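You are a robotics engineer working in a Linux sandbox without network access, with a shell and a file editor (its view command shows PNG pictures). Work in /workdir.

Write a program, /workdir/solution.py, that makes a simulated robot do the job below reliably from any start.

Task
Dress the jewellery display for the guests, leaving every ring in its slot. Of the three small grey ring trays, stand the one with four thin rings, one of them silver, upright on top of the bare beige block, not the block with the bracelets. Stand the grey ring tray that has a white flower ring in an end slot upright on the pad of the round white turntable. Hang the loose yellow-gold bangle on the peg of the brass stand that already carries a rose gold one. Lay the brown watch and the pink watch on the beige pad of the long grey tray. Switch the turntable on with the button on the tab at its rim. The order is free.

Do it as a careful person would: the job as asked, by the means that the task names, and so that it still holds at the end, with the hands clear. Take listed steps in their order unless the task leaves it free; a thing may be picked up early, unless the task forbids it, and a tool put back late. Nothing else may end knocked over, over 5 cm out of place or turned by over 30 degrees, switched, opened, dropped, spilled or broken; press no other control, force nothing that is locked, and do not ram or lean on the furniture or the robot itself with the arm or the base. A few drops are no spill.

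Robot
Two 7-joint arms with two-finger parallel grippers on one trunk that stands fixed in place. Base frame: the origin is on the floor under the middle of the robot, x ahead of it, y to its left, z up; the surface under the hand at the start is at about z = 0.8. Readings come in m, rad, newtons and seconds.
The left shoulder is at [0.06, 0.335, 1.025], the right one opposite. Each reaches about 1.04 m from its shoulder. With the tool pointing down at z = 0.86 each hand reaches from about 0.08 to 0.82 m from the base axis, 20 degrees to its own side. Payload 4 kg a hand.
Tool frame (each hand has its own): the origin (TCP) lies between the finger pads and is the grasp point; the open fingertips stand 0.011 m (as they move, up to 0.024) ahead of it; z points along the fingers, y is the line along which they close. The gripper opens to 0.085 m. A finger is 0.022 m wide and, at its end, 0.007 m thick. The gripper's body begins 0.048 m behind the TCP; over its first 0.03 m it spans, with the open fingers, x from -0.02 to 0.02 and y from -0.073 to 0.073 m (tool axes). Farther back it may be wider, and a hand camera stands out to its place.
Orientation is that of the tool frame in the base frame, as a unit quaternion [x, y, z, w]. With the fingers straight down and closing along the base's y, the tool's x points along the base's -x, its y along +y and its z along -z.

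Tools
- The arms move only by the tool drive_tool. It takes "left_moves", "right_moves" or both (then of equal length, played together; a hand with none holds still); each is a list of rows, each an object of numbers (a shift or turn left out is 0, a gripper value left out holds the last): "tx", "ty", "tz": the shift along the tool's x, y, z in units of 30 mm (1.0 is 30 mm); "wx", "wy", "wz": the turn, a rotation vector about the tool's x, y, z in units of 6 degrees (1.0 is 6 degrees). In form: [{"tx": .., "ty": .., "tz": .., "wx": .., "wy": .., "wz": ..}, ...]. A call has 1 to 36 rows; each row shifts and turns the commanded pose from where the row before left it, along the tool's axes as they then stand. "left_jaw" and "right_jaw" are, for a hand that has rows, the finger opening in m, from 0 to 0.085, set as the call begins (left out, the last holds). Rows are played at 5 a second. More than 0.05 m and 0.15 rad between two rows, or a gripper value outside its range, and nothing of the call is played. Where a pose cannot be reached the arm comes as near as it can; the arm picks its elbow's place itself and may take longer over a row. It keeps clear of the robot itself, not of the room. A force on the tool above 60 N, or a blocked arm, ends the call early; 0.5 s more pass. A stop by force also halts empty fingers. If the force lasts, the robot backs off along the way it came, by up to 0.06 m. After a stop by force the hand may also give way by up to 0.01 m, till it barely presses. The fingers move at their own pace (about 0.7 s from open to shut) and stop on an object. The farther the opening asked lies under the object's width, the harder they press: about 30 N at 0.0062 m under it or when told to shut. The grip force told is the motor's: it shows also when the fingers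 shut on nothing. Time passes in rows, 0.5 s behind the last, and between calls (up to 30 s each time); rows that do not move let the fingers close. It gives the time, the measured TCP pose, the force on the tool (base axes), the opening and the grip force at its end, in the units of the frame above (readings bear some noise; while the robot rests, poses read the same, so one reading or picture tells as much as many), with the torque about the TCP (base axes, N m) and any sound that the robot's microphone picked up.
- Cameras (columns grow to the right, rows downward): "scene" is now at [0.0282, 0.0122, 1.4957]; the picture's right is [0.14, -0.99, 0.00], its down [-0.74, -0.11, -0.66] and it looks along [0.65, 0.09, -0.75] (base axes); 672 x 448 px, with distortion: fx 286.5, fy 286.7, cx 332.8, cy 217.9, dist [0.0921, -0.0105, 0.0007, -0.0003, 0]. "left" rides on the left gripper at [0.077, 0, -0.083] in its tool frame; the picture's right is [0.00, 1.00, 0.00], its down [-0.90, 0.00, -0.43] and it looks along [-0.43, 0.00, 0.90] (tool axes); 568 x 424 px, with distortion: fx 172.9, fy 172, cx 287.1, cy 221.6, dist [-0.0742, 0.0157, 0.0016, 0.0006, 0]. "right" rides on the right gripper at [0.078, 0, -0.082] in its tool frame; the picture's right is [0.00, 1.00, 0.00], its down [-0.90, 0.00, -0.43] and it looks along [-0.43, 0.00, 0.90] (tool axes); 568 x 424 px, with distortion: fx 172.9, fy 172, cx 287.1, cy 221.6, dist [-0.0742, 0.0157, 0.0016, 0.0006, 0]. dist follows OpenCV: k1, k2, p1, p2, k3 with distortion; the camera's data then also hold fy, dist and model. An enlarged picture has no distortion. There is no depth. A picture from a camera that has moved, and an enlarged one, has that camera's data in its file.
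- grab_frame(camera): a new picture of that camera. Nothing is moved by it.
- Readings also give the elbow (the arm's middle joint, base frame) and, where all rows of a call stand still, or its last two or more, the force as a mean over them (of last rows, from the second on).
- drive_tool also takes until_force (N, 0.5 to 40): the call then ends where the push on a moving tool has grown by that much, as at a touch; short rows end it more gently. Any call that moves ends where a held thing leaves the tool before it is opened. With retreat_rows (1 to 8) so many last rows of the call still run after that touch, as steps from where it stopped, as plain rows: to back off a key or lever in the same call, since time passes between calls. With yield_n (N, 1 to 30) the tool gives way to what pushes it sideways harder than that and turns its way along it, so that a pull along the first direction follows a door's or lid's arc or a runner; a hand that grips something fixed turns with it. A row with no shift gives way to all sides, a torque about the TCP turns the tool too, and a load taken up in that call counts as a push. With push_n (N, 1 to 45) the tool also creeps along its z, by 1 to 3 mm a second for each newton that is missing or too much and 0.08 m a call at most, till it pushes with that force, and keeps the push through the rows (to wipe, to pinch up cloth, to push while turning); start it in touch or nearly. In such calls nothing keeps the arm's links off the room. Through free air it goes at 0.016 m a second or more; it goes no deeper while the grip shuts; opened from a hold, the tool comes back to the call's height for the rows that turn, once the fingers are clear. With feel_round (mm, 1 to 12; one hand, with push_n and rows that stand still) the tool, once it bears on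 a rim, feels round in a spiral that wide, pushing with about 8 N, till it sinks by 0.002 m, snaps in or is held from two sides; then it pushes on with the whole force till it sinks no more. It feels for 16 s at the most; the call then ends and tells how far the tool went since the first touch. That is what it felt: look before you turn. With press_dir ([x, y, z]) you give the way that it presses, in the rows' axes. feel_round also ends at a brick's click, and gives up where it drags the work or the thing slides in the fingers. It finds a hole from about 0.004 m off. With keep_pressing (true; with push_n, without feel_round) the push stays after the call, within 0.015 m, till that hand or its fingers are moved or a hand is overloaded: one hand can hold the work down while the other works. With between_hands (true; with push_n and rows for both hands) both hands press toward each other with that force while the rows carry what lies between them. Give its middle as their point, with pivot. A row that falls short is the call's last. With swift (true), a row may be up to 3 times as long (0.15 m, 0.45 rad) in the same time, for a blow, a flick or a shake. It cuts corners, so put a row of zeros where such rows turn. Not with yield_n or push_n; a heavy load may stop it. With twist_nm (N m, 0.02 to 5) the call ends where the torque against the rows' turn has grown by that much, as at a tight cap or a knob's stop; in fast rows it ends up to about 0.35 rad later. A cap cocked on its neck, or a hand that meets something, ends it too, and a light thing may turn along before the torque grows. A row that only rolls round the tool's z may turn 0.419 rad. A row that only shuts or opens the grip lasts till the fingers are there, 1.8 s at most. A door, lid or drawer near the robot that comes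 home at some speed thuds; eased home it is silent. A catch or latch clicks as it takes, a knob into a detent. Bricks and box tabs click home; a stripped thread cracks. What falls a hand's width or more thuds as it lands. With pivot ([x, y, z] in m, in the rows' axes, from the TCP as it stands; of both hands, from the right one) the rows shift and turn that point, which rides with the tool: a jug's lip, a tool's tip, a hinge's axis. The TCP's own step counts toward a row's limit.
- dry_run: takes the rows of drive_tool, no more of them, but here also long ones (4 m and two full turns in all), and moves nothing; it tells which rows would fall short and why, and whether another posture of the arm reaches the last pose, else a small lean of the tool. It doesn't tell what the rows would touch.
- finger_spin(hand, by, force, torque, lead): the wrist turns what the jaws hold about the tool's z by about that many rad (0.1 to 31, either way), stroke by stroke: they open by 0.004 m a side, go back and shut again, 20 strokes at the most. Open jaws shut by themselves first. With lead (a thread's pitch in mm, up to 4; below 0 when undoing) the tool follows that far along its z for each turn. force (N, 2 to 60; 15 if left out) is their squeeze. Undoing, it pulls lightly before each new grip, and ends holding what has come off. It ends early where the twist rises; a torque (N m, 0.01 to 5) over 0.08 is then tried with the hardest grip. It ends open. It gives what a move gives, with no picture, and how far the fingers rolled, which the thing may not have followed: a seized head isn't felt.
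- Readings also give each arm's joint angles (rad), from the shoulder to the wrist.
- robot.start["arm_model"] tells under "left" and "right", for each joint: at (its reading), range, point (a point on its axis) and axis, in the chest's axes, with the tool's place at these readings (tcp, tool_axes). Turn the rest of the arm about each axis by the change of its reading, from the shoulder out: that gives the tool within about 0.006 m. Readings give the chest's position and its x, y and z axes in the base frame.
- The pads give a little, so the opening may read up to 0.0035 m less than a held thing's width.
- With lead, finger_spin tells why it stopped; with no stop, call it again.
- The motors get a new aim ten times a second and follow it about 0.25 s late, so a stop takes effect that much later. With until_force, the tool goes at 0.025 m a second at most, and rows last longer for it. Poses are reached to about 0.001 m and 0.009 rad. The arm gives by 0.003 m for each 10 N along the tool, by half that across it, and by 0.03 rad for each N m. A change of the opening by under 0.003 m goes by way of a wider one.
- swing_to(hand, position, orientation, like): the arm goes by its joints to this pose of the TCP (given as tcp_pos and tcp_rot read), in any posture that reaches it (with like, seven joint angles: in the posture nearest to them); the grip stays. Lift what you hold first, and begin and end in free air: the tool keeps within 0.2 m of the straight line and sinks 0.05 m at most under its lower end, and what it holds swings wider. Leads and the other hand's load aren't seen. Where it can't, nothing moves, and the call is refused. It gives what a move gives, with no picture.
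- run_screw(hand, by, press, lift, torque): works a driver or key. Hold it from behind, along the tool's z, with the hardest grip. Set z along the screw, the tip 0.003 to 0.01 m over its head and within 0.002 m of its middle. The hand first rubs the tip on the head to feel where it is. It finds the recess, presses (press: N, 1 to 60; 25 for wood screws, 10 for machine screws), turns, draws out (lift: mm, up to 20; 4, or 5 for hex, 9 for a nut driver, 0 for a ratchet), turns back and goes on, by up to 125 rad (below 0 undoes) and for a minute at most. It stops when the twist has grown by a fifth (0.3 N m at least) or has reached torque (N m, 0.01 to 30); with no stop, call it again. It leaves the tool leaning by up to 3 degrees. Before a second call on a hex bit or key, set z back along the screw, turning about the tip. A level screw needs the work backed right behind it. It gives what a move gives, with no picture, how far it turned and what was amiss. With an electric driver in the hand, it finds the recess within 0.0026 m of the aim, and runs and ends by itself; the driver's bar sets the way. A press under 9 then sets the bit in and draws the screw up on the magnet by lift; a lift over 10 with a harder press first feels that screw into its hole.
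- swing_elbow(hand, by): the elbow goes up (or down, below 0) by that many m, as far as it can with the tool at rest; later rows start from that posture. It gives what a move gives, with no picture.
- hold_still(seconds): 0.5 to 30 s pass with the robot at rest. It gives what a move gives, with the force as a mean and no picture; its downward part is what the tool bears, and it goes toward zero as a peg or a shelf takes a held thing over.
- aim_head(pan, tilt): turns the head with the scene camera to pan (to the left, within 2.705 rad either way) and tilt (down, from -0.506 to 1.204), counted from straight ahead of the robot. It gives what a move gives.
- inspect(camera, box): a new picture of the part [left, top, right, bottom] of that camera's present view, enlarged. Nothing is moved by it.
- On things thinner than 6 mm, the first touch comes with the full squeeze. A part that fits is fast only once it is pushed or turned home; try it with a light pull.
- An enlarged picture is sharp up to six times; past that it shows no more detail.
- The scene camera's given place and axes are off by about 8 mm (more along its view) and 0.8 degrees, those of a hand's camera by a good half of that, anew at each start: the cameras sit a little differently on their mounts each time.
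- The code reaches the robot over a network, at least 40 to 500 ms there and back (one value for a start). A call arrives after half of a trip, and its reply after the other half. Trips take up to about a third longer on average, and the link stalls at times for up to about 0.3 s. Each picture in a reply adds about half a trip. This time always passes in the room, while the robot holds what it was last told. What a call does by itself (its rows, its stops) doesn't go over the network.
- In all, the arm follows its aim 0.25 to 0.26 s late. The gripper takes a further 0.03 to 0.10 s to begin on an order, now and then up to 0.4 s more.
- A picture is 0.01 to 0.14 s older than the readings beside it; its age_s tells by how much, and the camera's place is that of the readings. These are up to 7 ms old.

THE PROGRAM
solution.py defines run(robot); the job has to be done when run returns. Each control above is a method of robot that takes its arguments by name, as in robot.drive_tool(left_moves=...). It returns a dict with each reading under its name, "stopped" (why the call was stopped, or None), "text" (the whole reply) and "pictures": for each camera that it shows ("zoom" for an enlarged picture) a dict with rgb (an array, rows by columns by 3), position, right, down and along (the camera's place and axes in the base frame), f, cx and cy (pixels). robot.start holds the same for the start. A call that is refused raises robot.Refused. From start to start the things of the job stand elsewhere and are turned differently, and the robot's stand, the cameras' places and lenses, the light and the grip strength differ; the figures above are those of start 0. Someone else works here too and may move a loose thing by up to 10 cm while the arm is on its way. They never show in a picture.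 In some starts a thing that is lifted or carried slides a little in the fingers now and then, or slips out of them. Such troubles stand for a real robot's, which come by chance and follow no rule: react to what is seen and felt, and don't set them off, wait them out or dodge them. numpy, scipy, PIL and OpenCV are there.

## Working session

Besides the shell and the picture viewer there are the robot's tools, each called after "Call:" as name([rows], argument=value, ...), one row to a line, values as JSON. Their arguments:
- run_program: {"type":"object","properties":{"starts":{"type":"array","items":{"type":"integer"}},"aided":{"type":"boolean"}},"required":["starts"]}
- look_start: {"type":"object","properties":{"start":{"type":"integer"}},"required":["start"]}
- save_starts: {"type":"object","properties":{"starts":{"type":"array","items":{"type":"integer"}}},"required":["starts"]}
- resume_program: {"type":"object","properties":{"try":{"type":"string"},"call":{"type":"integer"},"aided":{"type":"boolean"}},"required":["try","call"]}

Start 0 reads:
time: 0.0
left_tcp_pos: [0.4047, 0.2184, 1.1371]
left_tcp_rot: [0.0, 1.0, 0.0, 0.0]
left_force: [-0.1, -0.4, 0.1]
left_ft_torque: [-0.02, -0.01, 0.0]
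left_finger_gap: 0.0852
left_grasp_force: 0.0
left_joint angles: [0.059, 0.127, -0.291, 1.436, 0.037, 1.585, 2.793]
left_elbow: [0.1134, 0.3314, 1.4438]
right_tcp_pos: [0.4228, -0.1807, 1.1494]
right_tcp_rot: [0.0, 1.0, 0.0, 0.0]
right_force: [-0.2, 0.3, 0.8]
right_ft_torque: [-0.01, 0.02, 0.01]
right_finger_gap: 0.0851
right_grasp_force: 0.0
right_joint angles: [-0.084, 0.241, -0.639, 1.3, 0.143, 1.646, 2.611]
right_elbow: [0.1568, -0.3465, 1.4341]
chest position: [-0.0002, 0.0002, 1.0248]
chest axes: [[1.0, -0.0002, 0.0], [0.0002, 1.0, 0.0], [0.0, 0.0, 1.0]]
head pan, tilt: [0.143, 0.852]
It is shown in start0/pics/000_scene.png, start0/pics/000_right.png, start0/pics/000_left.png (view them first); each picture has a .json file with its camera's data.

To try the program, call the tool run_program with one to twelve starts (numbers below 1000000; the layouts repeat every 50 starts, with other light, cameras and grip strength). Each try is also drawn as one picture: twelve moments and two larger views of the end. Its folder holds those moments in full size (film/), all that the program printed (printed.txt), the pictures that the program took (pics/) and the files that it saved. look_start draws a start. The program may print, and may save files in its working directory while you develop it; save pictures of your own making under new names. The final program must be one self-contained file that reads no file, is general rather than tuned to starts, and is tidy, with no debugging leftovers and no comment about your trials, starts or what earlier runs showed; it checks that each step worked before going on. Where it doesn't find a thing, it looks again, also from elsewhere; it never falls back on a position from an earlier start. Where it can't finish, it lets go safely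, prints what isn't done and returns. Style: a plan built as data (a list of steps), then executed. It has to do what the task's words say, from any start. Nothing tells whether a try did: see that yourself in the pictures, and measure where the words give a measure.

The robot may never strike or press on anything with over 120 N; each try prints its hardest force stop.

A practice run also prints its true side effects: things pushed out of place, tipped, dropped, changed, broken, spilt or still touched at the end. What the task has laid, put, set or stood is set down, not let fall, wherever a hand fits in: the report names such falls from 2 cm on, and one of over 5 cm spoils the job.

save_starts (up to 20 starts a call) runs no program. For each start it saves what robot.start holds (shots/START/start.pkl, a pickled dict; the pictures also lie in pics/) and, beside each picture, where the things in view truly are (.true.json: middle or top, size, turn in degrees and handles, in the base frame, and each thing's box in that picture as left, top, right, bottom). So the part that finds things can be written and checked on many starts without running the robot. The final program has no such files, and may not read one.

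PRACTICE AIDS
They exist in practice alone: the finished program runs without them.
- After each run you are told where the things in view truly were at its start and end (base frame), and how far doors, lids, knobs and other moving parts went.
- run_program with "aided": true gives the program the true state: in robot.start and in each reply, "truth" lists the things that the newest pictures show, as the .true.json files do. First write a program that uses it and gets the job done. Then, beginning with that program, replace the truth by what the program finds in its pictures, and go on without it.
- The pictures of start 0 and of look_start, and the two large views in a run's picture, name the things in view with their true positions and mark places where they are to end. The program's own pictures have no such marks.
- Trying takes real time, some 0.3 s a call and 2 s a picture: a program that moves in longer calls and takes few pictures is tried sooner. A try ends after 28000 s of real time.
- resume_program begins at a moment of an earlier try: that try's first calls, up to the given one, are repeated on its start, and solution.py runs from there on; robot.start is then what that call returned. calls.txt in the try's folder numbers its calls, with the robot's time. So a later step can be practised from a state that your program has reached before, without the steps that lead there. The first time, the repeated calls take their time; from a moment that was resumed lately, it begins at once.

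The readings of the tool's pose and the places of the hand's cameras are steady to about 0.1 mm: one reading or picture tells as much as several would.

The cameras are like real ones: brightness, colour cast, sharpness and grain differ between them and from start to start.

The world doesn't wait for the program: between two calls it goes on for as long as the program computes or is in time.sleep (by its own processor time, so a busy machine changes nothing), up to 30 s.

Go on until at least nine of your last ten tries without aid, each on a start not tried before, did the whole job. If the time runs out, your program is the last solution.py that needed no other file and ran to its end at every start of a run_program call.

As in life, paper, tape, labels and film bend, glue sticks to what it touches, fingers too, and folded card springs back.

```bash
cd /workdir; ls -laR . | head -50; cat start0/pics/*.json | head -300; nproc; free -g; python3 -c "import sys, numpy, scipy, cv2, PIL; print(sys.version, numpy.__version__, scipy.__version__, cv2.__version__, PIL.__version__)"; pip list 2>/dev/null
```

```text
.:
total 16
drwxr-xr-x  4 agent agent 4096 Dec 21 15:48 .
drwxr-xr-x 22 root  root  4096 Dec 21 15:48 ..
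drwxr-xr-x  2 agent agent 4096 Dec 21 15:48 pics
drwxr-xr-x  3 agent agent 4096 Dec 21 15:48 start0

./pics:
total 8
drwxr-xr-x 2 agent agent 4096 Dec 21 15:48 .
drwxr-xr-x 4 agent agent 4096 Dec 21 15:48 ..

./start0:
total 12
drwxr-xr-x 3 agent agent 4096 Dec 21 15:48 .
drwxr-xr-x 4 agent agent 4096 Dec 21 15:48 ..
drwxr-xr-x 2 agent agent 4096 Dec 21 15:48 pics

./start0/pics:
total 1024
drwxr-xr-x 2 agent agent   4096 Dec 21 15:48 .
drwxr-xr-x 3 agent agent   4096 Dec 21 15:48 ..
-rw-r--r-- 1 agent agent    273 Jan  1  1970 000_left.json
-rw-r--r-- 1 agent agent 312032 Jan  1  1970 000_left.png
-rw-r--r-- 1 agent agent    272 Jan  1  1970 000_right.json
-rw-r--r-- 1 agent agent 308513 Jan  1  1970 000_right.png
-rw-r--r-- 1 agent agent    276 Jan  1  1970 000_scene.json
-rw-r--r-- 1 agent agent 400106 Jan  1  1970 000_scene.png
{"position": [0.3277, 0.2178, 1.2204], "right": [0.0004, 1.0, 0.0006], "down": [0.9027, -0.0006, 0.4303], "along": [0.4303, 0.0004, -0.9027], "f": 172.9, "cx": 287.1, "cy": 221.6, "fy": 172.0, "dist": [-0.0742, 0.0157, 0.0016, 0.0006, 0], "model": "radial", "age_s": 0.089}{"position": [0.345, -0.1797, 1.2319], "right": [0.0005, 1.0, 0.0004], "down": [0.9027, -0.0006, 0.4304], "along": [0.4304, 0.0002, -0.9027], "f": 172.9, "cx": 287.1, "cy": 221.6, "fy": 172.0, "dist": [-0.0742, 0.0157, 0.0016, 0.0006, 0], "model": "radial", "age_s": 0.08}{"position": [0.0282, 0.0122, 1.4957], "right": [0.1426, -0.9898, 0.0], "down": [-0.7445, -0.1072, -0.659], "along": [0.6523, 0.0939, -0.7522], "f": 286.5, "cx": 332.8, "cy": 217.9, "fy": 286.7, "dist": [0.0921, -0.0105, 0.0007, -0.0003, 0], "model": "radial", "age_s": 0.087}2
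               total        used        free      shared  buff/cache   available
Mem:               3           0           3           0           0           3
Swap:              0           0           0
3.13.15 (main, Aug  5 2026, 12:25:43) [GCC 15.3.0] 2.3.5 1.16.1 4.12.0 12.3.0
```

View /workdir/start0/pics/000_scene.png

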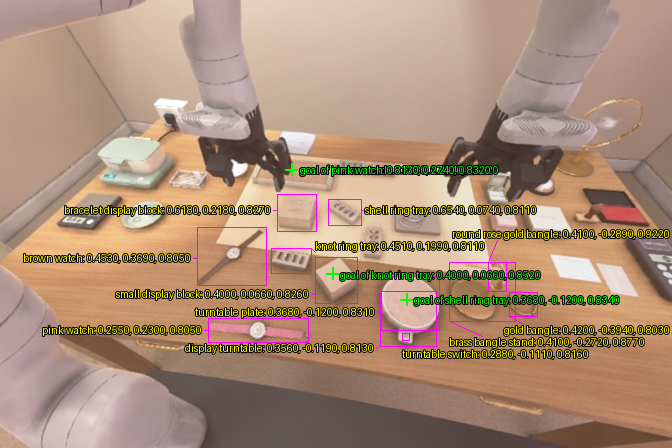

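View /workdir/start0/pics/000_right.png

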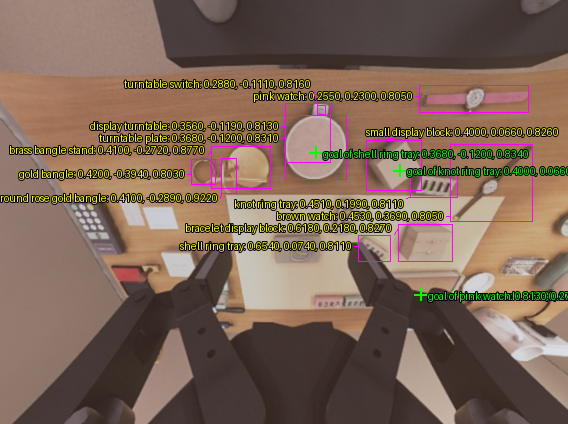

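View /workdir/start0/pics/000_left.png

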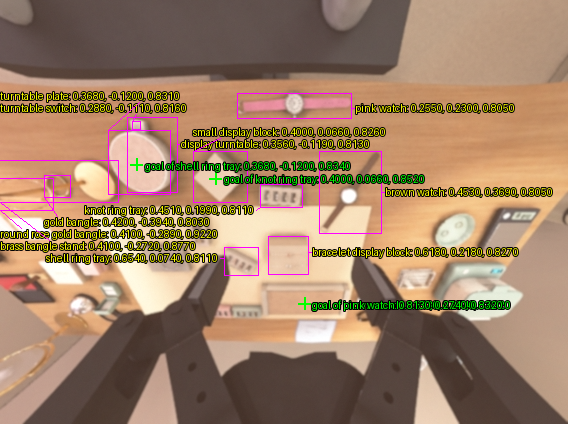

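Call:
save_starts(starts=[0,1,2,3,4,5,6,7,8,9,10,11,12,13,14,15,16,17,18,19])

```text
shots/0: start.pkl, pics/000_scene.true.json, pics/000_right.true.json, pics/000_left.true.json
shots/1: start.pkl, pics/000_scene.true.json, pics/000_right.true.json, pics/000_left.true.json
shots/2: start.pkl, pics/000_scene.true.json, pics/000_right.true.json, pics/000_left.true.json
shots/3: start.pkl, pics/000_scene.true.json, pics/000_right.true.json, pics/000_left.true.json
shots/4: start.pkl, pics/000_scene.true.json, pics/000_right.true.json, pics/000_left.true.json
shots/5: start.pkl, pics/000_scene.true.json, pics/000_right.true.json, pics/000_left.true.json
shots/6: start.pkl, pics/000_scene.true.json, pics/000_right.true.json, pics/000_left.true.json
shots/7: start.pkl, pics/000_scene.true.json, pics/000_right.true.json, pics/000_left.true.json
shots/8: start.pkl, pics/000_scene.true.json, pics/000_right.true.json, pics/000_left.true.json
shots/9: start.pkl, pics/000_scene.true.json, pics/000_right.true.json, pics/000_left.true.json
shots/10: start.pkl, pics/000_scene.true.json, pics/000_right.true.json, pics/000_left.true.json
shots/11: start.pkl, pics/000_scene.true.json, pics/000_right.true.json, pics/000_left.true.json
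shots/12: start.pkl, pics/000_scene.true.json, pics/000_right.true.json, pics/000_left.true.json
shots/13: start.pkl, pics/000_scene.true.json, pics/000_right.true.json, pics/000_left.true.json
shots/14: start.pkl, pics/000_scene.true.json, pics/000_right.true.json, pics/000_left.true.json
shots/15: start.pkl, pics/000_scene.true.json, pics/000_right.true.json, pics/000_left.true.json
shots/16: start.pkl, pics/000_scene.true.json, pics/000_right.true.json, pics/000_left.true.json
shots/17: start.pkl, pics/000_scene.true.json, pics/000_right.true.json, pics/000_left.true.json
shots/18: start.pkl, pics/000_scene.true.json, pics/000_right.true.json, pics/000_left.true.json
shots/19: start.pkl, pics/000_scene.true.json, pics/000_right.true.json, pics/000_left.true.json
```

```bash
cd /workdir; ls -la shots/0 shots/0/pics; cat shots/0/pics/000_scene.true.json; echo; python3 -c "
import pickle
s=pickle.load(open('shots/0/start.pkl','rb'))
for k,v in s.items():
    if k=='pictures':
        for c,p in v.items():
            print(c,{kk:(vv if kk!='rgb' else vv.shape) for kk,vv in p.items()})
    else: print(k,repr(v))
"
```

```text
shots/0:
total 2312
drwxr-xr-x  3 agent agent    4096 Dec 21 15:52 .
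drwxr-xr-x 22 agent agent    4096 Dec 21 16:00 ..
drwxr-xr-x  2 agent agent    4096 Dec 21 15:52 pics
-rw-r--r--  1 agent agent 2353225 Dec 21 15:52 start.pkl

shots/0/pics:
total 976
drwxr-xr-x 2 agent agent   4096 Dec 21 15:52 .
drwxr-xr-x 3 agent agent   4096 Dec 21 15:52 ..
-rw-r--r-- 1 agent agent    273 Jan  1  1970 000_left.json
-rw-r--r-- 1 agent agent 290371 Jan  1  1970 000_left.png
-rw-r--r-- 1 agent agent   2576 Jan  1  1970 000_left.true.json
-rw-r--r-- 1 agent agent    272 Jan  1  1970 000_right.json
-rw-r--r-- 1 agent agent 290747 Jan  1  1970 000_right.png
-rw-r--r-- 1 agent agent   2579 Jan  1  1970 000_right.true.json
-rw-r--r-- 1 agent agent    276 Jan  1  1970 000_scene.json
-rw-r--r-- 1 agent agent 382607 Jan  1  1970 000_scene.png
-rw-r--r-- 1 agent agent   2580 Jan  1  1970 000_scene.true.json
{"time_s": 0.0, "things": [{"name": "knot ring tray", "centre": [0.451, 0.199, 0.811], "size": [0.045, 0.098, 0.021], "yaw": 175.0, "tilt": 0, "foot_top_z": [0.8, 0.821], "box": [271, 248, 311, 273]}, {"name": "small block top", "top": [0.4, 0.066, 0.852], "size": [0.07, 0.07], "yaw": -46.0}, {"name": "shell ring tray", "centre": [0.654, 0.074, 0.811], "size": [0.045, 0.098, 0.021], "yaw": -33.0, "tilt": 0, "foot_top_z": [0.801, 0.822], "box": [328, 199, 361, 225]}, {"name": "turntable pad", "top": [0.368, -0.12, 0.834], "size": [0.086, 0.086], "yaw": -97.0}, {"name": "gold bangle", "centre": [0.42, -0.394, 0.803], "size": [0.065, 0.055, 0.006], "yaw": 136.0, "tilt": 0, "foot_top_z": [0.8, 0.806], "box": [509, 292, 537, 316]}, {"name": "bangle stand peg", "top": [0.41, -0.259, 0.952], "size": [0.008, 0.08], "yaw": 179.0}, {"name": "brown watch", "centre": [0.453, 0.369, 0.805], "size": [0.235, 0.04, 0.01], "yaw": 152.0, "tilt": 0, "foot_top_z": [0.8, 0.811],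 "box": [197, 227, 266, 285]}, {"name": "watch tray pad", "top": [0.813, 0.274, 0.832], "size": [0.24, 0.112], "yaw": -90.0}, {"name": "pink watch", "centre": [0.255, 0.23, 0.805], "size": [0.235, 0.04, 0.01], "yaw": 92.0, "tilt": 1, "foot_top_z": [0.799, 0.811], "box": [208, 318, 308, 342]}, {"name": "turntable switch", "centre": [0.288, -0.111, 0.816], "handles": [[0.288, -0.111, 0.817]], "moves": "slides", "axis": [0.0, 0.0, -1.0], "now": -0.0, "shut_open": [0.0, 0.002], "box": [402, 333, 409, 340]}, {"name": "round rose gold bangle", "centre": [0.41, -0.289, 0.922], "size": [0.062, 0.062, 0.004], "yaw": 179.0, "tilt": 87, "foot_top_z": [0.89, 0.953], "box": [488, 262, 506, 291]}, {"name": "turntable plate", "centre": [0.368, -0.12, 0.831], "moves": "turns", "axis": [0.0, 0.0, 1.0], "pivot": [0.368, -0.12, 0.83], "now": 0.0, "shut_open": [0.0, 360.0], "box": [381, 276, 439, 330]}, {"name": "brass bangle stand", "centre": [0.41, -0.272, 0.877], "size": [0.1, 0.11, 0.155], "yaw": 179.0, "tilt": 0, "foot_top_z": [0.8, 0.955], "box": [449, 262, 515, 321]}, {"name": "display turntable", "centre": [0.356, -0.119, 0.813], "size": [0.136, 0.16, 0.027], "yaw": -97.0, "tilt": 0, "foot_top_z": [0.8, 0.827], "box": [380, 291, 436, 346]}, {"name": "small display block", "centre": [0.4, 0.066, 0.826], "size": [0.075, 0.075, 0.052], "yaw": -48.0, "tilt": 0, "foot_top_z": [0.8, 0.852], "box": [315, 257, 357, 303]}, {"name": "bracelet display block", "centre": [0.618, 0.218, 0.827], "size": [0.1, 0.097, 0.052], "yaw": -90.0, "tilt": 0, "foot_top_z": [0.801, 0.853], "box": [277, 194, 316, 231]}]}
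stopped None
text 'time: 0.0\nleft_tcp_pos: [0.4047, 0.2184, 1.1371]\nleft_tcp_rot: [0.0, 1.0, 0.0, 0.0]\nleft_force: [-0.1, -0.4, 0.1]\nleft_ft_torque: [-0.02, -0.01, 0.0]\nleft_finger_gap: 0.0852\nleft_grasp_force: 0.0\nleft_joint angles: [0.059, 0.127, -0.291, 1.436, 0.037, 1.585, 2.793]\nleft_elbow: [0.1134, 0.3314, 1.4438]\nright_tcp_pos: [0.4228, -0.1807, 1.1494]\nright_tcp_rot: [0.0, 1.0, 0.0, 0.0]\nright_force: [-0.2, 0.3, 0.8]\nright_ft_torque: [-0.01, 0.02, 0.01]\nright_finger_gap: 0.0851\nright_grasp_force: 0.0\nright_joint angles: [-0.084, 0.241, -0.639, 1.3, 0.143, 1.646, 2.611]\nright_elbow: [0.1568, -0.3465, 1.4341]\nchest position: [-0.0002, 0.0002, 1.0248]\nchest axes: [[1.0, -0.0002, 0.0], [0.0002, 1.0, 0.0], [0.0, 0.0, 1.0]]\nhead pan, tilt: [0.143, 0.852]'
time 0.0
left_tcp_pos [0.4047, 0.2184, 1.1371]
left_tcp_rot [0.0, 1.0, 0.0, 0.0]
left_force [-0.1, -0.4, 0.1]
left_ft_torque [-0.02, -0.01, 0.0]
left_finger_gap 0.0852
left_grasp_force 0.0
left_joint angles [0.059, 0.127, -0.291, 1.436, 0.037, 1.585, 2.793]
left_elbow [0.1134, 0.3314, 1.4438]
right_tcp_pos [0.4228, -0.1807, 1.1494]
right_tcp_rot [0.0, 1.0, 0.0, 0.0]
right_force [-0.2, 0.3, 0.8]
right_ft_torque [-0.01, 0.02, 0.01]
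right_finger_gap 0.0851
right_grasp_force 0.0
right_joint angles [-0.084, 0.241, -0.639, 1.3, 0.143, 1.646, 2.611]
right_elbow [0.1568, -0.3465, 1.4341]
chest position [-0.0002, 0.0002, 1.0248]
chest axes [[1.0, -0.0002, 0.0], [0.0002, 1.0, 0.0], [0.0, 0.0, 1.0]]
head pan, tilt [0.143, 0.852]
scene {'position': array([0.0282, 0.0122, 1.4957]), 'right': array([ 0.1426, -0.9898,  0.    ]), 'down': array([-0.7445, -0.1072, -0.659 ]), 'along': array([ 0.6523,  0.0939, -0.7522]), 'f': 286.5, 'cx': 332.8, 'cy': 217.9, 'fy': 286.7, 'dist': array([ 0.0921, -0.0105,  0.0007, -0.0003,  0.    ]), 'model': 'radial', 'age_s': 0.087, 'rgb': (448, 672, 3)}
right {'position': array([ 0.345 , -0.1797,  1.2319]), 'right': array([5.e-04, 1.e+00, 4.e-04]), 'down': array([ 9.027e-01, -6.000e-04,  4.304e-01]), 'along': array([ 4.304e-01,  2.000e-04, -9.027e-01]), 'f': 172.9, 'cx': 287.1, 'cy': 221.6, 'fy': 172.0, 'dist': array([-0.0742,  0.0157,  0.0016,  0.0006,  0.    ]), 'model': 'radial', 'age_s': 0.08, 'rgb': (424, 568, 3)}
left {'position': array([0.3277, 0.2178, 1.2204]), 'right': array([4.e-04, 1.e+00, 6.e-04]), 'down': array([ 9.027e-01, -6.000e-04,  4.303e-01]), 'along': array([ 4.303e-01,  4.000e-04, -9.027e-01]), 'f': 172.9, 'cx': 287.1, 'cy': 221.6, 'fy': 172.0, 'dist': array([-0.0742,  0.0157,  0.0016,  0.0006,  0.    ]), 'model': 'radial', 'age_s': 0.089, 'rgb': (424, 568, 3)}
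arm_model {'left': {'at': [0.06021, 0.12654, -0.29217, 1.43588, 0.0363, 1.58458, 2.792], 'range': [[-3.05433, 3.05433], [-2.19911, 2.19911], [-3.05433, 3.05433], [0.03491, 2.53073], [-3.05433, 3.05433], [-2.04204, 2.04204], [-3.05433, 3.05433]], 'point': [[0.06, 0.33, -0.1284], [0.0603, 0.3354, 0.0], [0.0872, 0.3401, 0.2087], [0.1116, 0.3325, 0.4176], [0.3052, 0.2552, 0.4207], [0.4046, 0.2187, 0.4221], [0.4045, 0.2186, 0.2547]], 'axis': [[0.0, 0.0, -1.0], [0.0602, 0.9982, 0.0], [0.126, -0.0076, 0.992], [0.3428, 0.9387, -0.0364], [0.9394, -0.3425, 0.0135], [0.3425, 0.9395, 0.0], [-0.0002, 0.0, -1.0]], 'slides': [False, False, False, False, False, False, False], 'tcp': [0.4045, 0.2186, 0.1126], 'tool_axes': [[-1.0, 0.0001, 0.0002], [0.0001, 1.0, 0.0], [-0.0002, 0.0, -1.0]]}, 'right': {'at': [-0.08378, 0.24103, -0.63879, 1.29992, 0.14329, 1.64619, 2.61136], 'range': [[-3.05433, 3.05433], [-2.19911, 2.19911], [-3.05433, 3.05433], [0.03491, 2.53073], [-3.05433, 3.05433], [-2.04204, 2.04204], [-3.05433, 3.05433]], 'point': [[0.06, -0.33, -0.1284], [0.0596, -0.3354, 0.0], [0.109, -0.3459, 0.2043], [0.1558, -0.3447, 0.4095], [0.3319, -0.2342, 0.4261], [0.423, -0.1807, 0.4341], [0.4229, -0.1805, 0.2666]], 'axis': [[0.0, 0.0, 1.0], [0.0837, 0.9965, 0.0], [-0.2378, 0.02, -0.9711], [-0.5097, 0.8485, 0.1423], [-0.8603, -0.5041, -0.0752], [-0.5056, 0.8628, -0.0001], [0.0, 0.0001, 1.0]], 'slides': [False, False, False, False, False, False, False], 'tcp': [0.4229, -0.1805, 0.1246], 'tool_axes': [[-1.0, 0.0002, 0.0], [0.0002, 1.0, -0.0001], [0.0, -0.0001, -1.0]]}}
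```

```bash
cd /workdir; mkdir -p dev view; cat > dev/mont.py <<'E'
import sys, cv2, numpy as np
def mont(files, out, cols=2, scale=1.0, labels=None):
    ims=[cv2.imread(f) if isinstance(f,str) else f for f in files]
    ims=[cv2.resize(i,None,fx=scale,fy=scale,interpolation=cv2.INTER_CUBIC if scale>1 else cv2.INTER_AREA) for i in ims]
    h=max(i.shape[0] for i in ims); w=max(i.shape[1] for i in ims)
    rows=(len(ims)+cols-1)//cols
    M=np.zeros((rows*h,cols*w,3),np.uint8)
    for k,i in enumerate(ims):
        r,c=divmod(k,cols); M[r*h:r*h+i.shape[0],c*w:c*w+i.shape[1]]=i
        if labels: cv2.putText(M,str(labels[k]),(c*w+5,r*h+18),0,0.6,(0,255,0),2)
    cv2.imwrite(out,M)
if __name__=='__main__':
    mont(sys.argv[4:],sys.argv[1],int(sys.argv[2]),float(sys.argv[3]))
E
python3 dev/mont.py view/m1.png 2 1.25 shots/{0,1,2,3,4,5}/pics/000_scene.png
python3 - <<'E'
import json,pickle
for s in range(20):
    T={}
    for c in ['scene','left','right']:
        for t in json.load(open(f'/workdir/shots/{s}/pics/000_{c}.true.json'))['things']: T[t['name']]=t
    print(s,' | '.join(f"{n.split()[0][:5]}{n.split()[-1][:3]} {(t.get('centre') or t.get('top'))[0]:.2f},{(t.get('centre') or t.get('top'))[1]:.2f},{t.get('yaw',0):.0f}" for n,t in sorted(T.items()) if n not in('small block top','turntable pad','turntable plate','turntable switch','round rose gold bangle','bangle stand peg')))
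E
```

```text
0 braceblo 0.62,0.22,-90 | brasssta 0.41,-0.27,179 | brownwat 0.45,0.37,152 | displtur 0.36,-0.12,-97 | goldban 0.42,-0.39,136 | knottra 0.45,0.20,175 | pinkwat 0.26,0.23,92 | shelltra 0.65,0.07,-33 | smallblo 0.40,0.07,-48 | watchpad 0.81,0.27,-90
1 braceblo 0.62,0.17,-90 | brownwat 0.48,0.35,-152 | goldban 0.42,-0.36,112 | knottra 0.50,0.19,69 | pinkwat 0.30,0.15,-29 | rosecha 0.60,0.13,0 | shelltra 0.74,-0.08,-114 | silvecha 0.64,0.13,0 | smallblo 0.35,-0.05,95 | watchpad 0.81,0.22,-90
2 braceblo 0.67,0.22,-90 | brownwat 0.54,0.25,110 | displtur 0.35,-0.13,-74 | goldban 0.42,-0.34,51 | knottra 0.71,0.09,-162 | pinkwat 0.28,0.33,-97 | shelltra 0.50,0.04,-170 | smallblo 0.35,0.08,49 | watchpad 0.81,0.30,93 | wreattra 0.59,-0.03,-91
3 braceblo 0.62,0.22,-90 | brownwat 0.49,0.41,-109 | displtur 0.33,-0.15,-90 | frostban 0.64,-0.13,-87 | goldban 0.48,-0.31,152 | knottra 0.66,0.05,-61 | pinkwat 0.27,0.21,55 | shelltra 0.52,-0.17,-144 | smallblo 0.37,0.01,-100 | watchpad 0.81,0.27,-90 | wreattra 0.55,-0.03,-91
4 braceblo 0.62,0.17,-90 | brownwat 0.46,0.39,177 | displtur 0.40,-0.21,-19 | goldban 0.27,-0.41,98 | knottra 0.73,-0.06,66 | pinkwat 0.28,0.21,96 | shelltra 0.62,0.01,154 | smallblo 0.37,0.03,-13 | watchpad 0.81,0.22,-90 | wreattra 0.55,-0.07,-91
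5 braceblo 0.62,0.27,-90 | brasssta 0.48,-0.35,88 | brownwat 0.50,0.47,-173 | displtur 0.40,-0.16,-46 | goldban 0.24,-0.23,-165 | knottra 0.75,0.11,-123 | pinkwat 0.29,0.47,111 | shelltra 0.51,0.29,-35 | smallblo 0.42,0.08,-172 | watchpad 0.81,0.32,-90
6 braceblo 0.62,0.27,-90 | brasssta 0.48,-0.26,168 | brownwat 0.52,0.38,-93 | goldban 0.30,-0.35,-72 | knottra 0.74,0.05,173 | pinkwat 0.24,0.37,83 | shelltra 0.66,0.07,-167 | smallblo 0.27,0.17,60 | watchpad 0.81,0.32,-90 | wreattra 0.55,0.03,-91
7 brownwat 0.52,0.38,-40 | displtur 0.43,-0.25,-24 | frostban 0.69,-0.18,-87 | goldban 0.40,-0.48,46 | knottra 0.71,-0.00,-152 | pinkwat 0.35,0.28,-98 | shelltra 0.84,-0.04,130 | smallblo 0.40,-0.04,44 | watchpad 0.86,0.22,-90 | wreattra 0.59,-0.07,-91
8 brasssta 0.47,-0.51,8 | brownwat 0.42,0.22,-86 | displtur 0.35,-0.18,-90 | goldban 0.33,-0.32,83 | knottra 0.64,0.07,77 | pinklid 0.67,-0.45,0 | pinkwat 0.33,0.35,-96 | shelltra 0.40,-0.04,15 | watchpad 0.79,0.25,96 | wreattra 0.55,-0.07,-91
9 braceblo 0.62,0.27,-90 | brownwat 0.41,0.39,-80 | displtur 0.32,-0.03,-121 | frostban 0.64,-0.08,-87 | goldban 0.32,-0.26,124 | knottra 0.46,0.17,-79 | pinkwat 0.51,0.37,99 | shelltra 0.70,0.05,30 | watchpad 0.81,0.32,-90 | wreattra 0.55,0.03,-91
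10 brownwat 0.62,0.34,-176 | displtur 0.37,-0.16,-87 | frostban 0.69,-0.18,-87 | goldban 0.29,-0.50,3 | greypli 0.70,-0.20,-88 | knottra 0.57,0.18,3 | pinkwat 0.37,0.17,-160 | shelltra 0.51,-0.21,27 | smallblo 0.35,-0.01,6 | watchpad 0.86,0.22,-90 | wreattra 0.59,-0.07,-91
11 braceblo 0.62,0.17,-90 | brownwat 0.32,0.37,171 | goldban 0.24,-0.57,94 | knottra 0.72,-0.10,-91 | pinkwat 0.23,0.10,-93 | rosecha 0.60,0.13,0 | shelltra 0.48,0.07,10 | smallblo 0.36,0.03,-160 | watchpad 0.76,0.19,-85 | wreattra 0.55,-0.07,-91
12 braceblo 0.62,0.27,-90 | brownwat 0.38,0.38,-101 | displtur 0.33,-0.11,-79 | goldban 0.43,-0.30,-95 | knottra 0.77,0.11,65 | pinkwat 0.47,0.31,-84 | shelltra 0.68,0.13,179 | smallblo 0.35,0.06,-87 | watchpad 0.81,0.32,-90 | wreattra 0.55,0.03,-91
13 braceblo 0.72,0.12,-90 | brasssta 0.61,-0.30,-95 | brownwat 0.61,0.17,88 | displtur 0.41,-0.20,-109 | goldban 0.40,-0.36,98 | knottra 0.84,-0.09,-86 | pinkwat 0.34,0.23,-93 | shelltra 0.70,-0.01,109 | smallblo 0.51,-0.03,-174 | watchpad 0.87,0.14,-93
14 brasssta 0.51,-0.25,31 | brownwat 0.42,0.34,-60 | displtur 0.35,-0.18,-90 | goldban 0.32,-0.49,-117 | knottra 0.77,-0.01,-36 | pinkwat 0.28,0.31,92 | shelltra 0.48,0.12,161 | smallblo 0.26,-0.02,-51 | watchpad 0.81,0.22,-90 | wreattra 0.55,-0.07,-91
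15 braceblo 0.62,0.22,-90 | brownwat 0.50,0.40,-61 | displtur 0.35,-0.14,-117 | goldban 0.53,-0.39,-86 | knottra 0.50,0.17,-4 | pinkwat 0.27,0.28,60 | rosecha 0.60,0.18,0 | shelltra 0.54,0.04,-90 | smallblo 0.32,0.06,-39 | watchpad 0.81,0.27,-90
16 braceblo 0.67,0.27,-90 | brownwat 0.57,0.45,133 | displtur 0.51,-0.18,-36 | goldban 0.30,-0.26,173 | knottra 0.73,0.10,-162 | pinkwat 0.37,0.36,-68 | shelltra 0.55,0.21,-56 | smallblo 0.41,0.13,-84 | watchpad 0.83,0.33,-95 | wreattra 0.59,0.03,-91
17 brasssta 0.42,-0.38,12 | brownwat 0.43,0.45,93 | goldban 0.41,-0.50,115 | knottra 0.76,-0.04,-43 | pearlrin 0.49,0.02,-46 | pinkwat 0.38,0.20,-36 | rosecha 0.60,0.13,0 | roserin 0.47,0.00,-46 | shelltra 0.50,0.03,-46 | watchpad 0.81,0.22,-90 | whiterin 0.52,0.04,-46
18 braceblo 0.62,0.22,-90 | brasssta 0.52,-0.45,34 | brownwat 0.51,0.28,-104 | goldban 0.50,-0.22,-157 | knottra 0.66,0.08,7 | pinkwat 0.32,0.22,164 | roserin 0.55,0.10,-142 | shelltra 0.57,0.07,-142 | silvecha 0.64,0.18,0 | smallblo 0.33,0.06,-118 | watchpad 0.79,0.28,100
19 braceblo 0.62,0.17,-90 | brasssta 0.54,-0.49,40 | brownwat 0.52,0.31,157 | displtur 0.45,-0.20,-113 | goldban 0.29,-0.28,-5 | knottra 0.47,0.06,136 | pinkwat 0.28,0.34,-78 | rosecha 0.60,0.13,0 | shelltra 0.75,-0.07,-125 | watchpad 0.81,0.22,-90 | wreattra 0.55,-0.07,-91
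```

View /workdir/view/m1.png

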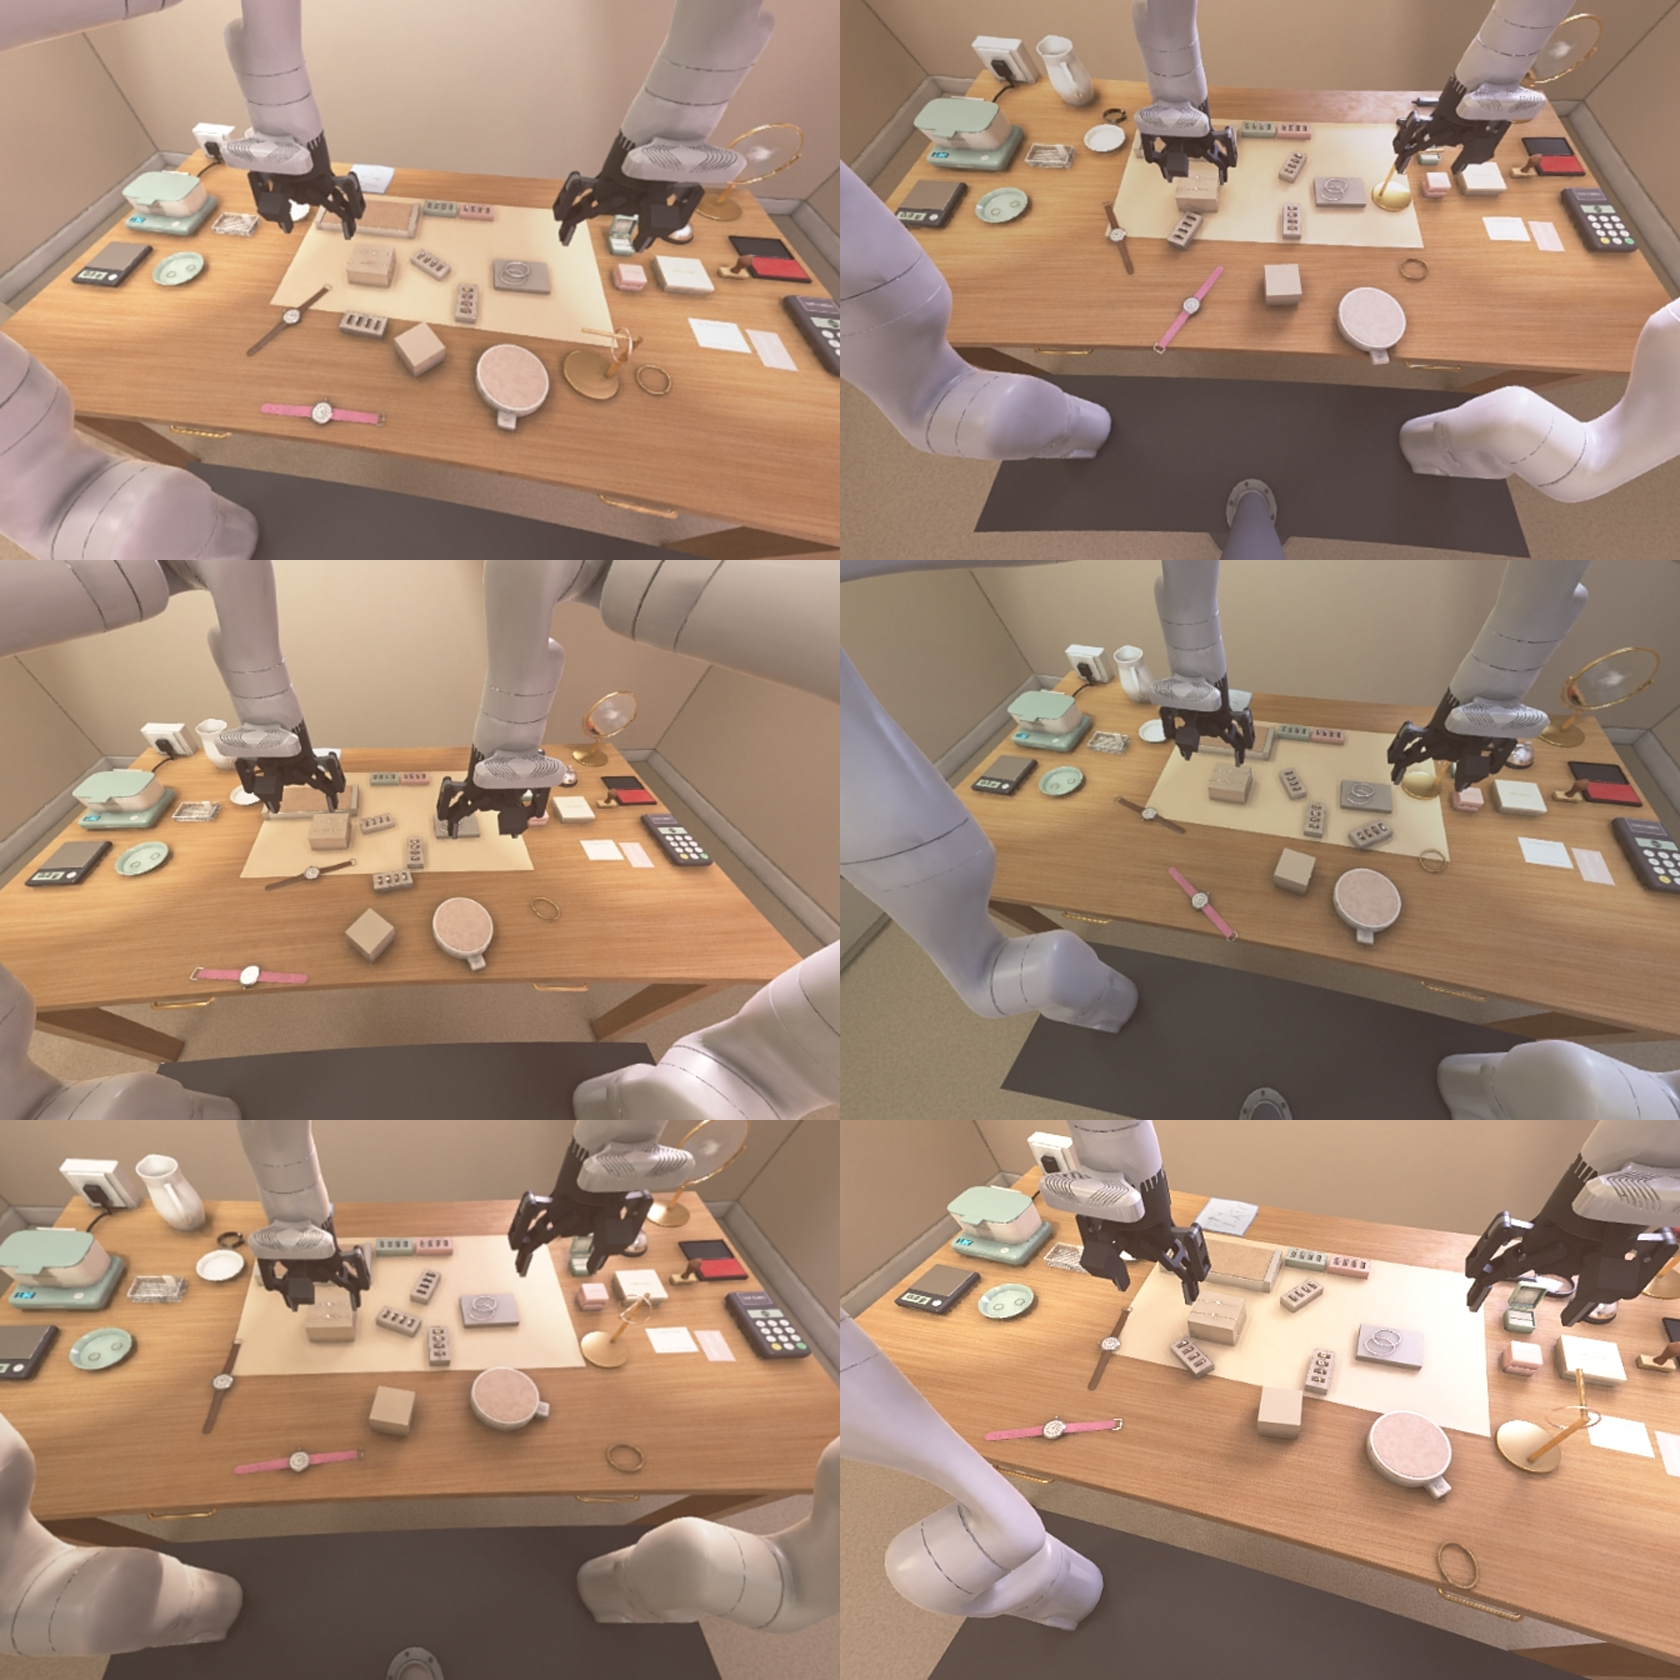

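```bash
cd /workdir; python3 dev/mont.py view/m1.png 3 0.95 shots/{6,7,8,9,10,11,12,13,14,15,16,17}/pics/000_scene.png
python3 - <<'E'
import json,pickle
seen={}
for s in range(20):
    T={}
    for c in ['scene','left','right']:
        for t in json.load(open(f'/workdir/shots/{s}/pics/000_{c}.true.json'))['things']: T[t['name']]=t
    for n,t in T.items():
        t.pop('box',None)
        seen.setdefault(n,[]).append((s,t))
for n,l in seen.items():
    print(n,len(l))
    for s,t in l[:2]: print('   ',s,{k:v for k,v in t.items() if k!='name'})
for s in range(20):
    st=pickle.load(open(f'/workdir/shots/{s}/start.pkl','rb'))
    p=st['pictures']
    print(s,st['left_tcp_pos'],st['right_tcp_pos'],st['head pan, tilt'],st['chest position'],p['scene']['position'],p['scene']['f'],p['left']['f'],p['right']['f'],p['scene']['rgb'].shape,p['left']['rgb'].shape)
E
```

```text
knot ring tray 20
    0 {'centre': [0.451, 0.199, 0.811], 'size': [0.045, 0.098, 0.021], 'yaw': 175.0, 'tilt': 0, 'foot_top_z': [0.8, 0.821]}
    1 {'centre': [0.502, 0.19, 0.811], 'size': [0.045, 0.098, 0.021], 'yaw': 69.0, 'tilt': 0, 'foot_top_z': [0.801, 0.822]}
small block top 20
    0 {'top': [0.4, 0.066, 0.852], 'size': [0.07, 0.07], 'yaw': -46.0}
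    1 {'top': [0.353, -0.048, 0.852], 'size': [0.07, 0.07], 'yaw': 97.0}
shell ring tray 20
    0 {'centre': [0.654, 0.074, 0.811], 'size': [0.045, 0.098, 0.021], 'yaw': -33.0, 'tilt': 0, 'foot_top_z': [0.801, 0.822]}
    1 {'centre': [0.736, -0.08, 0.811], 'size': [0.045, 0.098, 0.021], 'yaw': -114.0, 'tilt': 0, 'foot_top_z': [0.801, 0.822]}
turntable pad 20
    0 {'top': [0.368, -0.12, 0.834], 'size': [0.086, 0.086], 'yaw': -97.0}
    1 {'top': [0.285, -0.236, 0.834], 'size': [0.086, 0.086], 'yaw': -82.0}
gold bangle 20
    0 {'centre': [0.42, -0.394, 0.803], 'size': [0.065, 0.055, 0.006], 'yaw': 136.0, 'tilt': 0, 'foot_top_z': [0.8, 0.806]}
    1 {'centre': [0.423, -0.36, 0.803], 'size': [0.065, 0.055, 0.006], 'yaw': 112.0, 'tilt': 0, 'foot_top_z': [0.8, 0.806]}
bangle stand peg 19
    0 {'top': [0.41, -0.259, 0.952], 'size': [0.008, 0.08], 'yaw': 179.0}
    1 {'top': [0.644, -0.359, 0.953], 'size': [0.008, 0.08], 'yaw': 2.0}
brown watch 20
    0 {'centre': [0.453, 0.369, 0.805], 'size': [0.235, 0.04, 0.01], 'yaw': 152.0, 'tilt': 0, 'foot_top_z': [0.8, 0.811]}
    1 {'centre': [0.482, 0.353, 0.805], 'size': [0.235, 0.04, 0.01], 'yaw': -152.0, 'tilt': 0, 'foot_top_z': [0.8, 0.811]}
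watch tray pad 20
    0 {'top': [0.813, 0.274, 0.832], 'size': [0.24, 0.112], 'yaw': -90.0}
    1 {'top': [0.813, 0.224, 0.832], 'size': [0.24, 0.112], 'yaw': -90.0}
pink watch 20
    0 {'centre': [0.255, 0.23, 0.805], 'size': [0.235, 0.04, 0.01], 'yaw': 92.0, 'tilt': 1, 'foot_top_z': [0.799, 0.811]}
    1 {'centre': [0.303, 0.15, 0.805], 'size': [0.235, 0.04, 0.01], 'yaw': -29.0, 'tilt': 1, 'foot_top_z': [0.799, 0.811]}
turntable switch 20
    0 {'centre': [0.288, -0.111, 0.816], 'handles': [[0.288, -0.111, 0.817]], 'moves': 'slides', 'axis': [0.0, 0.0, -1.0], 'now': -0.0, 'shut_open': [0.0, 0.002]}
    1 {'centre': [0.205, -0.248, 0.816], 'handles': [[0.205, -0.248, 0.817]], 'moves': 'slides', 'axis': [0.0, 0.0, -1.0], 'now': -0.0, 'shut_open': [0.0, 0.002]}
round rose gold bangle 17
    0 {'centre': [0.41, -0.289, 0.922], 'size': [0.062, 0.062, 0.004], 'yaw': 179.0, 'tilt': 87, 'foot_top_z': [0.89, 0.953]}
    1 {'centre': [0.644, -0.328, 0.922], 'size': [0.062, 0.062, 0.004], 'yaw': 2.0, 'tilt': 87, 'foot_top_z': [0.891, 0.953]}
turntable plate 18
    0 {'centre': [0.368, -0.12, 0.831], 'moves': 'turns', 'axis': [0.0, 0.0, 1.0], 'pivot': [0.368, -0.12, 0.83], 'now': 0.0, 'shut_open': [0.0, 360.0]}
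    1 {'centre': [0.285, -0.236, 0.831], 'moves': 'turns', 'axis': [0.0, 0.0, 1.0], 'pivot': [0.285, -0.236, 0.83], 'now': 0.0, 'shut_open': [0.0, 360.0]}
brass bangle stand 9
    0 {'centre': [0.41, -0.272, 0.877], 'size': [0.1, 0.11, 0.155], 'yaw': 179.0, 'tilt': 0, 'foot_top_z': [0.8, 0.955]}
    5 {'centre': [0.484, -0.352, 0.877], 'size': [0.1, 0.11, 0.155], 'yaw': 88.0, 'tilt': 0, 'foot_top_z': [0.8, 0.955]}
display turntable 15
    0 {'centre': [0.356, -0.119, 0.813], 'size': [0.136, 0.16, 0.027], 'yaw': -97.0, 'tilt': 0, 'foot_top_z': [0.8, 0.827]}
    2 {'centre': [0.354, -0.129, 0.813], 'size': [0.136, 0.16, 0.027], 'yaw': -74.0, 'tilt': 0, 'foot_top_z': [0.8, 0.827]}
small display block 16
    0 {'centre': [0.4, 0.066, 0.826], 'size': [0.075, 0.075, 0.052], 'yaw': -48.0, 'tilt': 0, 'foot_top_z': [0.8, 0.852]}
    1 {'centre': [0.353, -0.048, 0.826], 'size': [0.075, 0.075, 0.052], 'yaw': 95.0, 'tilt': 0, 'foot_top_z': [0.8, 0.852]}
bracelet display block 15
    0 {'centre': [0.618, 0.218, 0.827], 'size': [0.1, 0.097, 0.052], 'yaw': -90.0, 'tilt': 0, 'foot_top_z': [0.801, 0.853]}
    1 {'centre': [0.618, 0.168, 0.827], 'size': [0.1, 0.097, 0.052], 'yaw': -90.0, 'tilt': 0, 'foot_top_z': [0.801, 0.853]}
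rose gold butterfly bracelet chain 5
    1 {'centre': [0.599, 0.13, 0.844], 'corners': [[0.599, 0.117, 0.841], [0.599, 0.162, 0.853], [0.599, 0.162, 0.853], [0.599, 0.117, 0.814]], 'top_z': 0.854}
    11 {'centre': [0.599, 0.13, 0.844], 'corners': [[0.599, 0.117, 0.841], [0.599, 0.162, 0.853], [0.599, 0.162, 0.853], [0.599, 0.117, 0.814]], 'top_z': 0.854}
silver butterfly bracelet chain 2
    1 {'centre': [0.636, 0.131, 0.846], 'corners': [[0.636, 0.117, 0.841], [0.636, 0.163, 0.853], [0.636, 0.163, 0.853], [0.636, 0.117, 0.82]], 'top_z': 0.854}
    18 {'centre': [0.636, 0.181, 0.846], 'corners': [[0.636, 0.167, 0.841], [0.636, 0.213, 0.853], [0.636, 0.213, 0.853], [0.636, 0.167, 0.82]], 'top_z': 0.854}
wreath ring tray 13
    2 {'centre': [0.595, -0.025, 0.811], 'size': [0.045, 0.098, 0.021], 'yaw': -91.0, 'tilt': 0, 'foot_top_z': [0.801, 0.822]}
    3 {'centre': [0.545, -0.025, 0.811], 'size': [0.045, 0.098, 0.021], 'yaw': -91.0, 'tilt': 0, 'foot_top_z': [0.801, 0.822]}
frosted rose bangle 4
    3 {'centre': [0.637, -0.132, 0.817], 'size': [0.061, 0.05, 0.003], 'yaw': -87.0, 'tilt': 0, 'foot_top_z': [0.816, 0.819]}
    7 {'centre': [0.687, -0.182, 0.817], 'size': [0.061, 0.05, 0.003], 'yaw': -87.0, 'tilt': 0, 'foot_top_z': [0.816, 0.819]}
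pink ring box lid 1
    8 {'centre': [0.67, -0.45, 0.836], 'handles': [[0.648, -0.45, 0.833]], 'moves': 'turns', 'axis': [0.0, 1.0, 0.0], 'pivot': [0.697, -0.45, 0.822], 'now': -0.0, 'shut_open': [0.0, 100.0]}
grey bangle plinth 1
    10 {'centre': [0.7, -0.204, 0.808], 'size': [0.13, 0.092, 0.015], 'yaw': -88.0, 'tilt': 0, 'foot_top_z': [0.801, 0.816]}
white shell ring 1
    17 {'centre': [0.519, 0.045, 0.82], 'size': [0.019, 0.009, 0.021], 'yaw': -46.0, 'tilt': 1, 'foot_top_z': [0.809, 0.831]}
pearl sprig ring 1
    17 {'centre': [0.489, 0.017, 0.82], 'size': [0.021, 0.013, 0.023], 'yaw': -46.0, 'tilt': 3, 'foot_top_z': [0.809, 0.832]}
rose gold marquise ring 2
    17 {'centre': [0.473, 0.001, 0.82], 'size': [0.021, 0.013, 0.022], 'yaw': -46.0, 'tilt': 1, 'foot_top_z': [0.809, 0.832]}
    18 {'centre': [0.545, 0.096, 0.82], 'size': [0.021, 0.013, 0.022], 'yaw': -142.0, 'tilt': 0, 'foot_top_z': [0.809, 0.831]}
0 [0.4047, 0.2184, 1.1371] [0.4228, -0.1807, 1.1494] [0.143, 0.852] [-0.0002, 0.0002, 1.0248] [0.0282 0.0122 1.4957] 286.5 172.9 172.9 (448, 672, 3) (424, 568, 3)
1 [0.4434, 0.1218, 1.0545] [0.4663, -0.2793, 1.0705] [0.033, 1.052] [-0.0, 0.0, 1.0249] [0.0155 0.0023 1.4799] 266.3 172.9 172.9 (448, 672, 3) (424, 568, 3)
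2 [0.4287, 0.1657, 1.145] [0.3556, -0.1224, 1.1527] [-0.035, 0.82] [0.0001, -0.0, 1.0249] [ 0.0308 -0.0031  1.4984] 251.7 172.9 172.9 (448, 672, 3) (424, 568, 3)
3 [0.4228, 0.1808, 1.1023] [0.4254, -0.1749, 1.1029] [0.192, 0.97] [-0.0002, -0.0001, 1.0247] [0.0199 0.0148 1.486 ] 258.7 172.9 172.9 (448, 672, 3) (424, 568, 3)
4 [0.4424, 0.1252, 1.0534] [0.4123, -0.2035, 1.1412] [-0.03, 1.035] [-0.0, 0.0001, 1.0247] [ 0.0167 -0.0021  1.4811] 299.0 172.9 172.9 (448, 672, 3) (424, 568, 3)
5 [0.3858, 0.2507, 1.1096] [0.4262, -0.1724, 1.142] [0.25, 0.967] [-0.0002, -0.0002, 1.0249] [0.0192 0.0192 1.4862] 320.3 172.9 172.9 (448, 672, 3) (424, 568, 3)
6 [0.5002, 0.2127, 1.0454] [0.4264, -0.1724, 1.1457] [0.04, 0.951] [-0.0001, 0.0, 1.0248] [0.0226 0.0033 1.4875] 248.5 172.9 172.9 (448, 672, 3) (424, 568, 3)
7 [0.4563, 0.0557, 1.1456] [0.4618, -0.2863, 1.093] [-0.042, 0.88] [-0.0, -0.0, 1.0247] [ 0.0272 -0.0035  1.4933] 292.8 172.9 172.9 (448, 672, 3) (424, 568, 3)
8 [0.4561, 0.057, 1.1445] [0.4339, -0.3273, 1.096] [-0.068, 0.984] [0.0001, -0.0001, 1.0248] [ 0.0202 -0.0052  1.4849] 318.0 172.9 172.9 (448, 672, 3) (424, 568, 3)
9 [0.449, 0.3068, 1.0454] [0.4451, -0.1149, 1.0889] [0.035, 0.93] [-0.0001, -0.0001, 1.0247] [0.024  0.0029 1.4891] 255.6 172.9 172.9 (448, 672, 3) (424, 568, 3)
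10 [0.4571, 0.0505, 1.153] [0.4722, -0.269, 1.0726] [-0.272, 0.946] [0.0002, -0.0, 1.0249] [ 0.0202 -0.0213  1.4879] 293.5 172.9 172.9 (448, 672, 3) (424, 568, 3)
11 [0.4455, 0.1133, 1.0501] [0.3684, -0.2755, 1.1435] [-0.18, 1.028] [0.0001, -0.0001, 1.0248] [ 0.016  -0.0131  1.4816] 331.0 172.9 172.9 (448, 672, 3) (424, 568, 3)
12 [0.437, 0.1427, 1.0817] [0.3931, -0.2386, 1.1325] [-0.051, 0.867] [0.0, -0.0, 1.0248] [ 0.028  -0.0042  1.4943] 326.8 172.9 172.9 (448, 672, 3) (424, 568, 3)
13 [0.449, 0.0984, 1.1185] [0.4064, -0.2152, 1.1246] [-0.127, 0.899] [-0.0002, 0.0002, 1.0248] [ 0.0254 -0.0104  1.4917] 311.6 172.9 172.9 (448, 672, 3) (424, 568, 3)
14 [0.3604, 0.1079, 1.1513] [0.3813, -0.2577, 1.1463] [0.045, 1.056] [0.0001, 0.0, 1.0248] [0.0152 0.0032 1.4797] 256.7 172.9 172.9 (448, 672, 3) (424, 568, 3)
15 [0.4423, 0.1255, 1.1046] [0.4142, -0.1996, 1.0853] [-0.023, 0.972] [0.0001, 0.0002, 1.0249] [ 0.0212 -0.0018  1.4859] 291.6 172.9 172.9 (448, 672, 3) (424, 568, 3)
16 [0.3987, 0.229, 1.1271] [0.4311, -0.1598, 1.1271] [-0.089, 1.066] [-0.0, -0.0001, 1.0248] [ 0.0141 -0.0063  1.4788] 286.7 172.9 172.9 (448, 672, 3) (424, 568, 3)
17 [0.4457, 0.1131, 1.0478] [0.4774, -0.3948, 1.059] [0.0, 1.038] [-0.0001, -0.0, 1.0247] [0.0165 0.     1.4809] 331.0 172.9 172.9 (448, 672, 3) (424, 568, 3)
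18 [0.4299, 0.1628, 1.0599] [0.4834, -0.2488, 1.0726] [-0.176, 0.935] [-0.0001, -0.0001, 1.0248] [ 0.0226 -0.014   1.4888] 295.8 172.9 172.9 (448, 672, 3) (424, 568, 3)
19 [0.4479, 0.1046, 1.092] [0.4263, -0.3377, 1.0858] [0.023, 1.066] [-0.0001, -0.0, 1.0248] [0.0144 0.0017 1.4789] 268.4 172.9 172.9 (448, 672, 3) (424, 568, 3)
```

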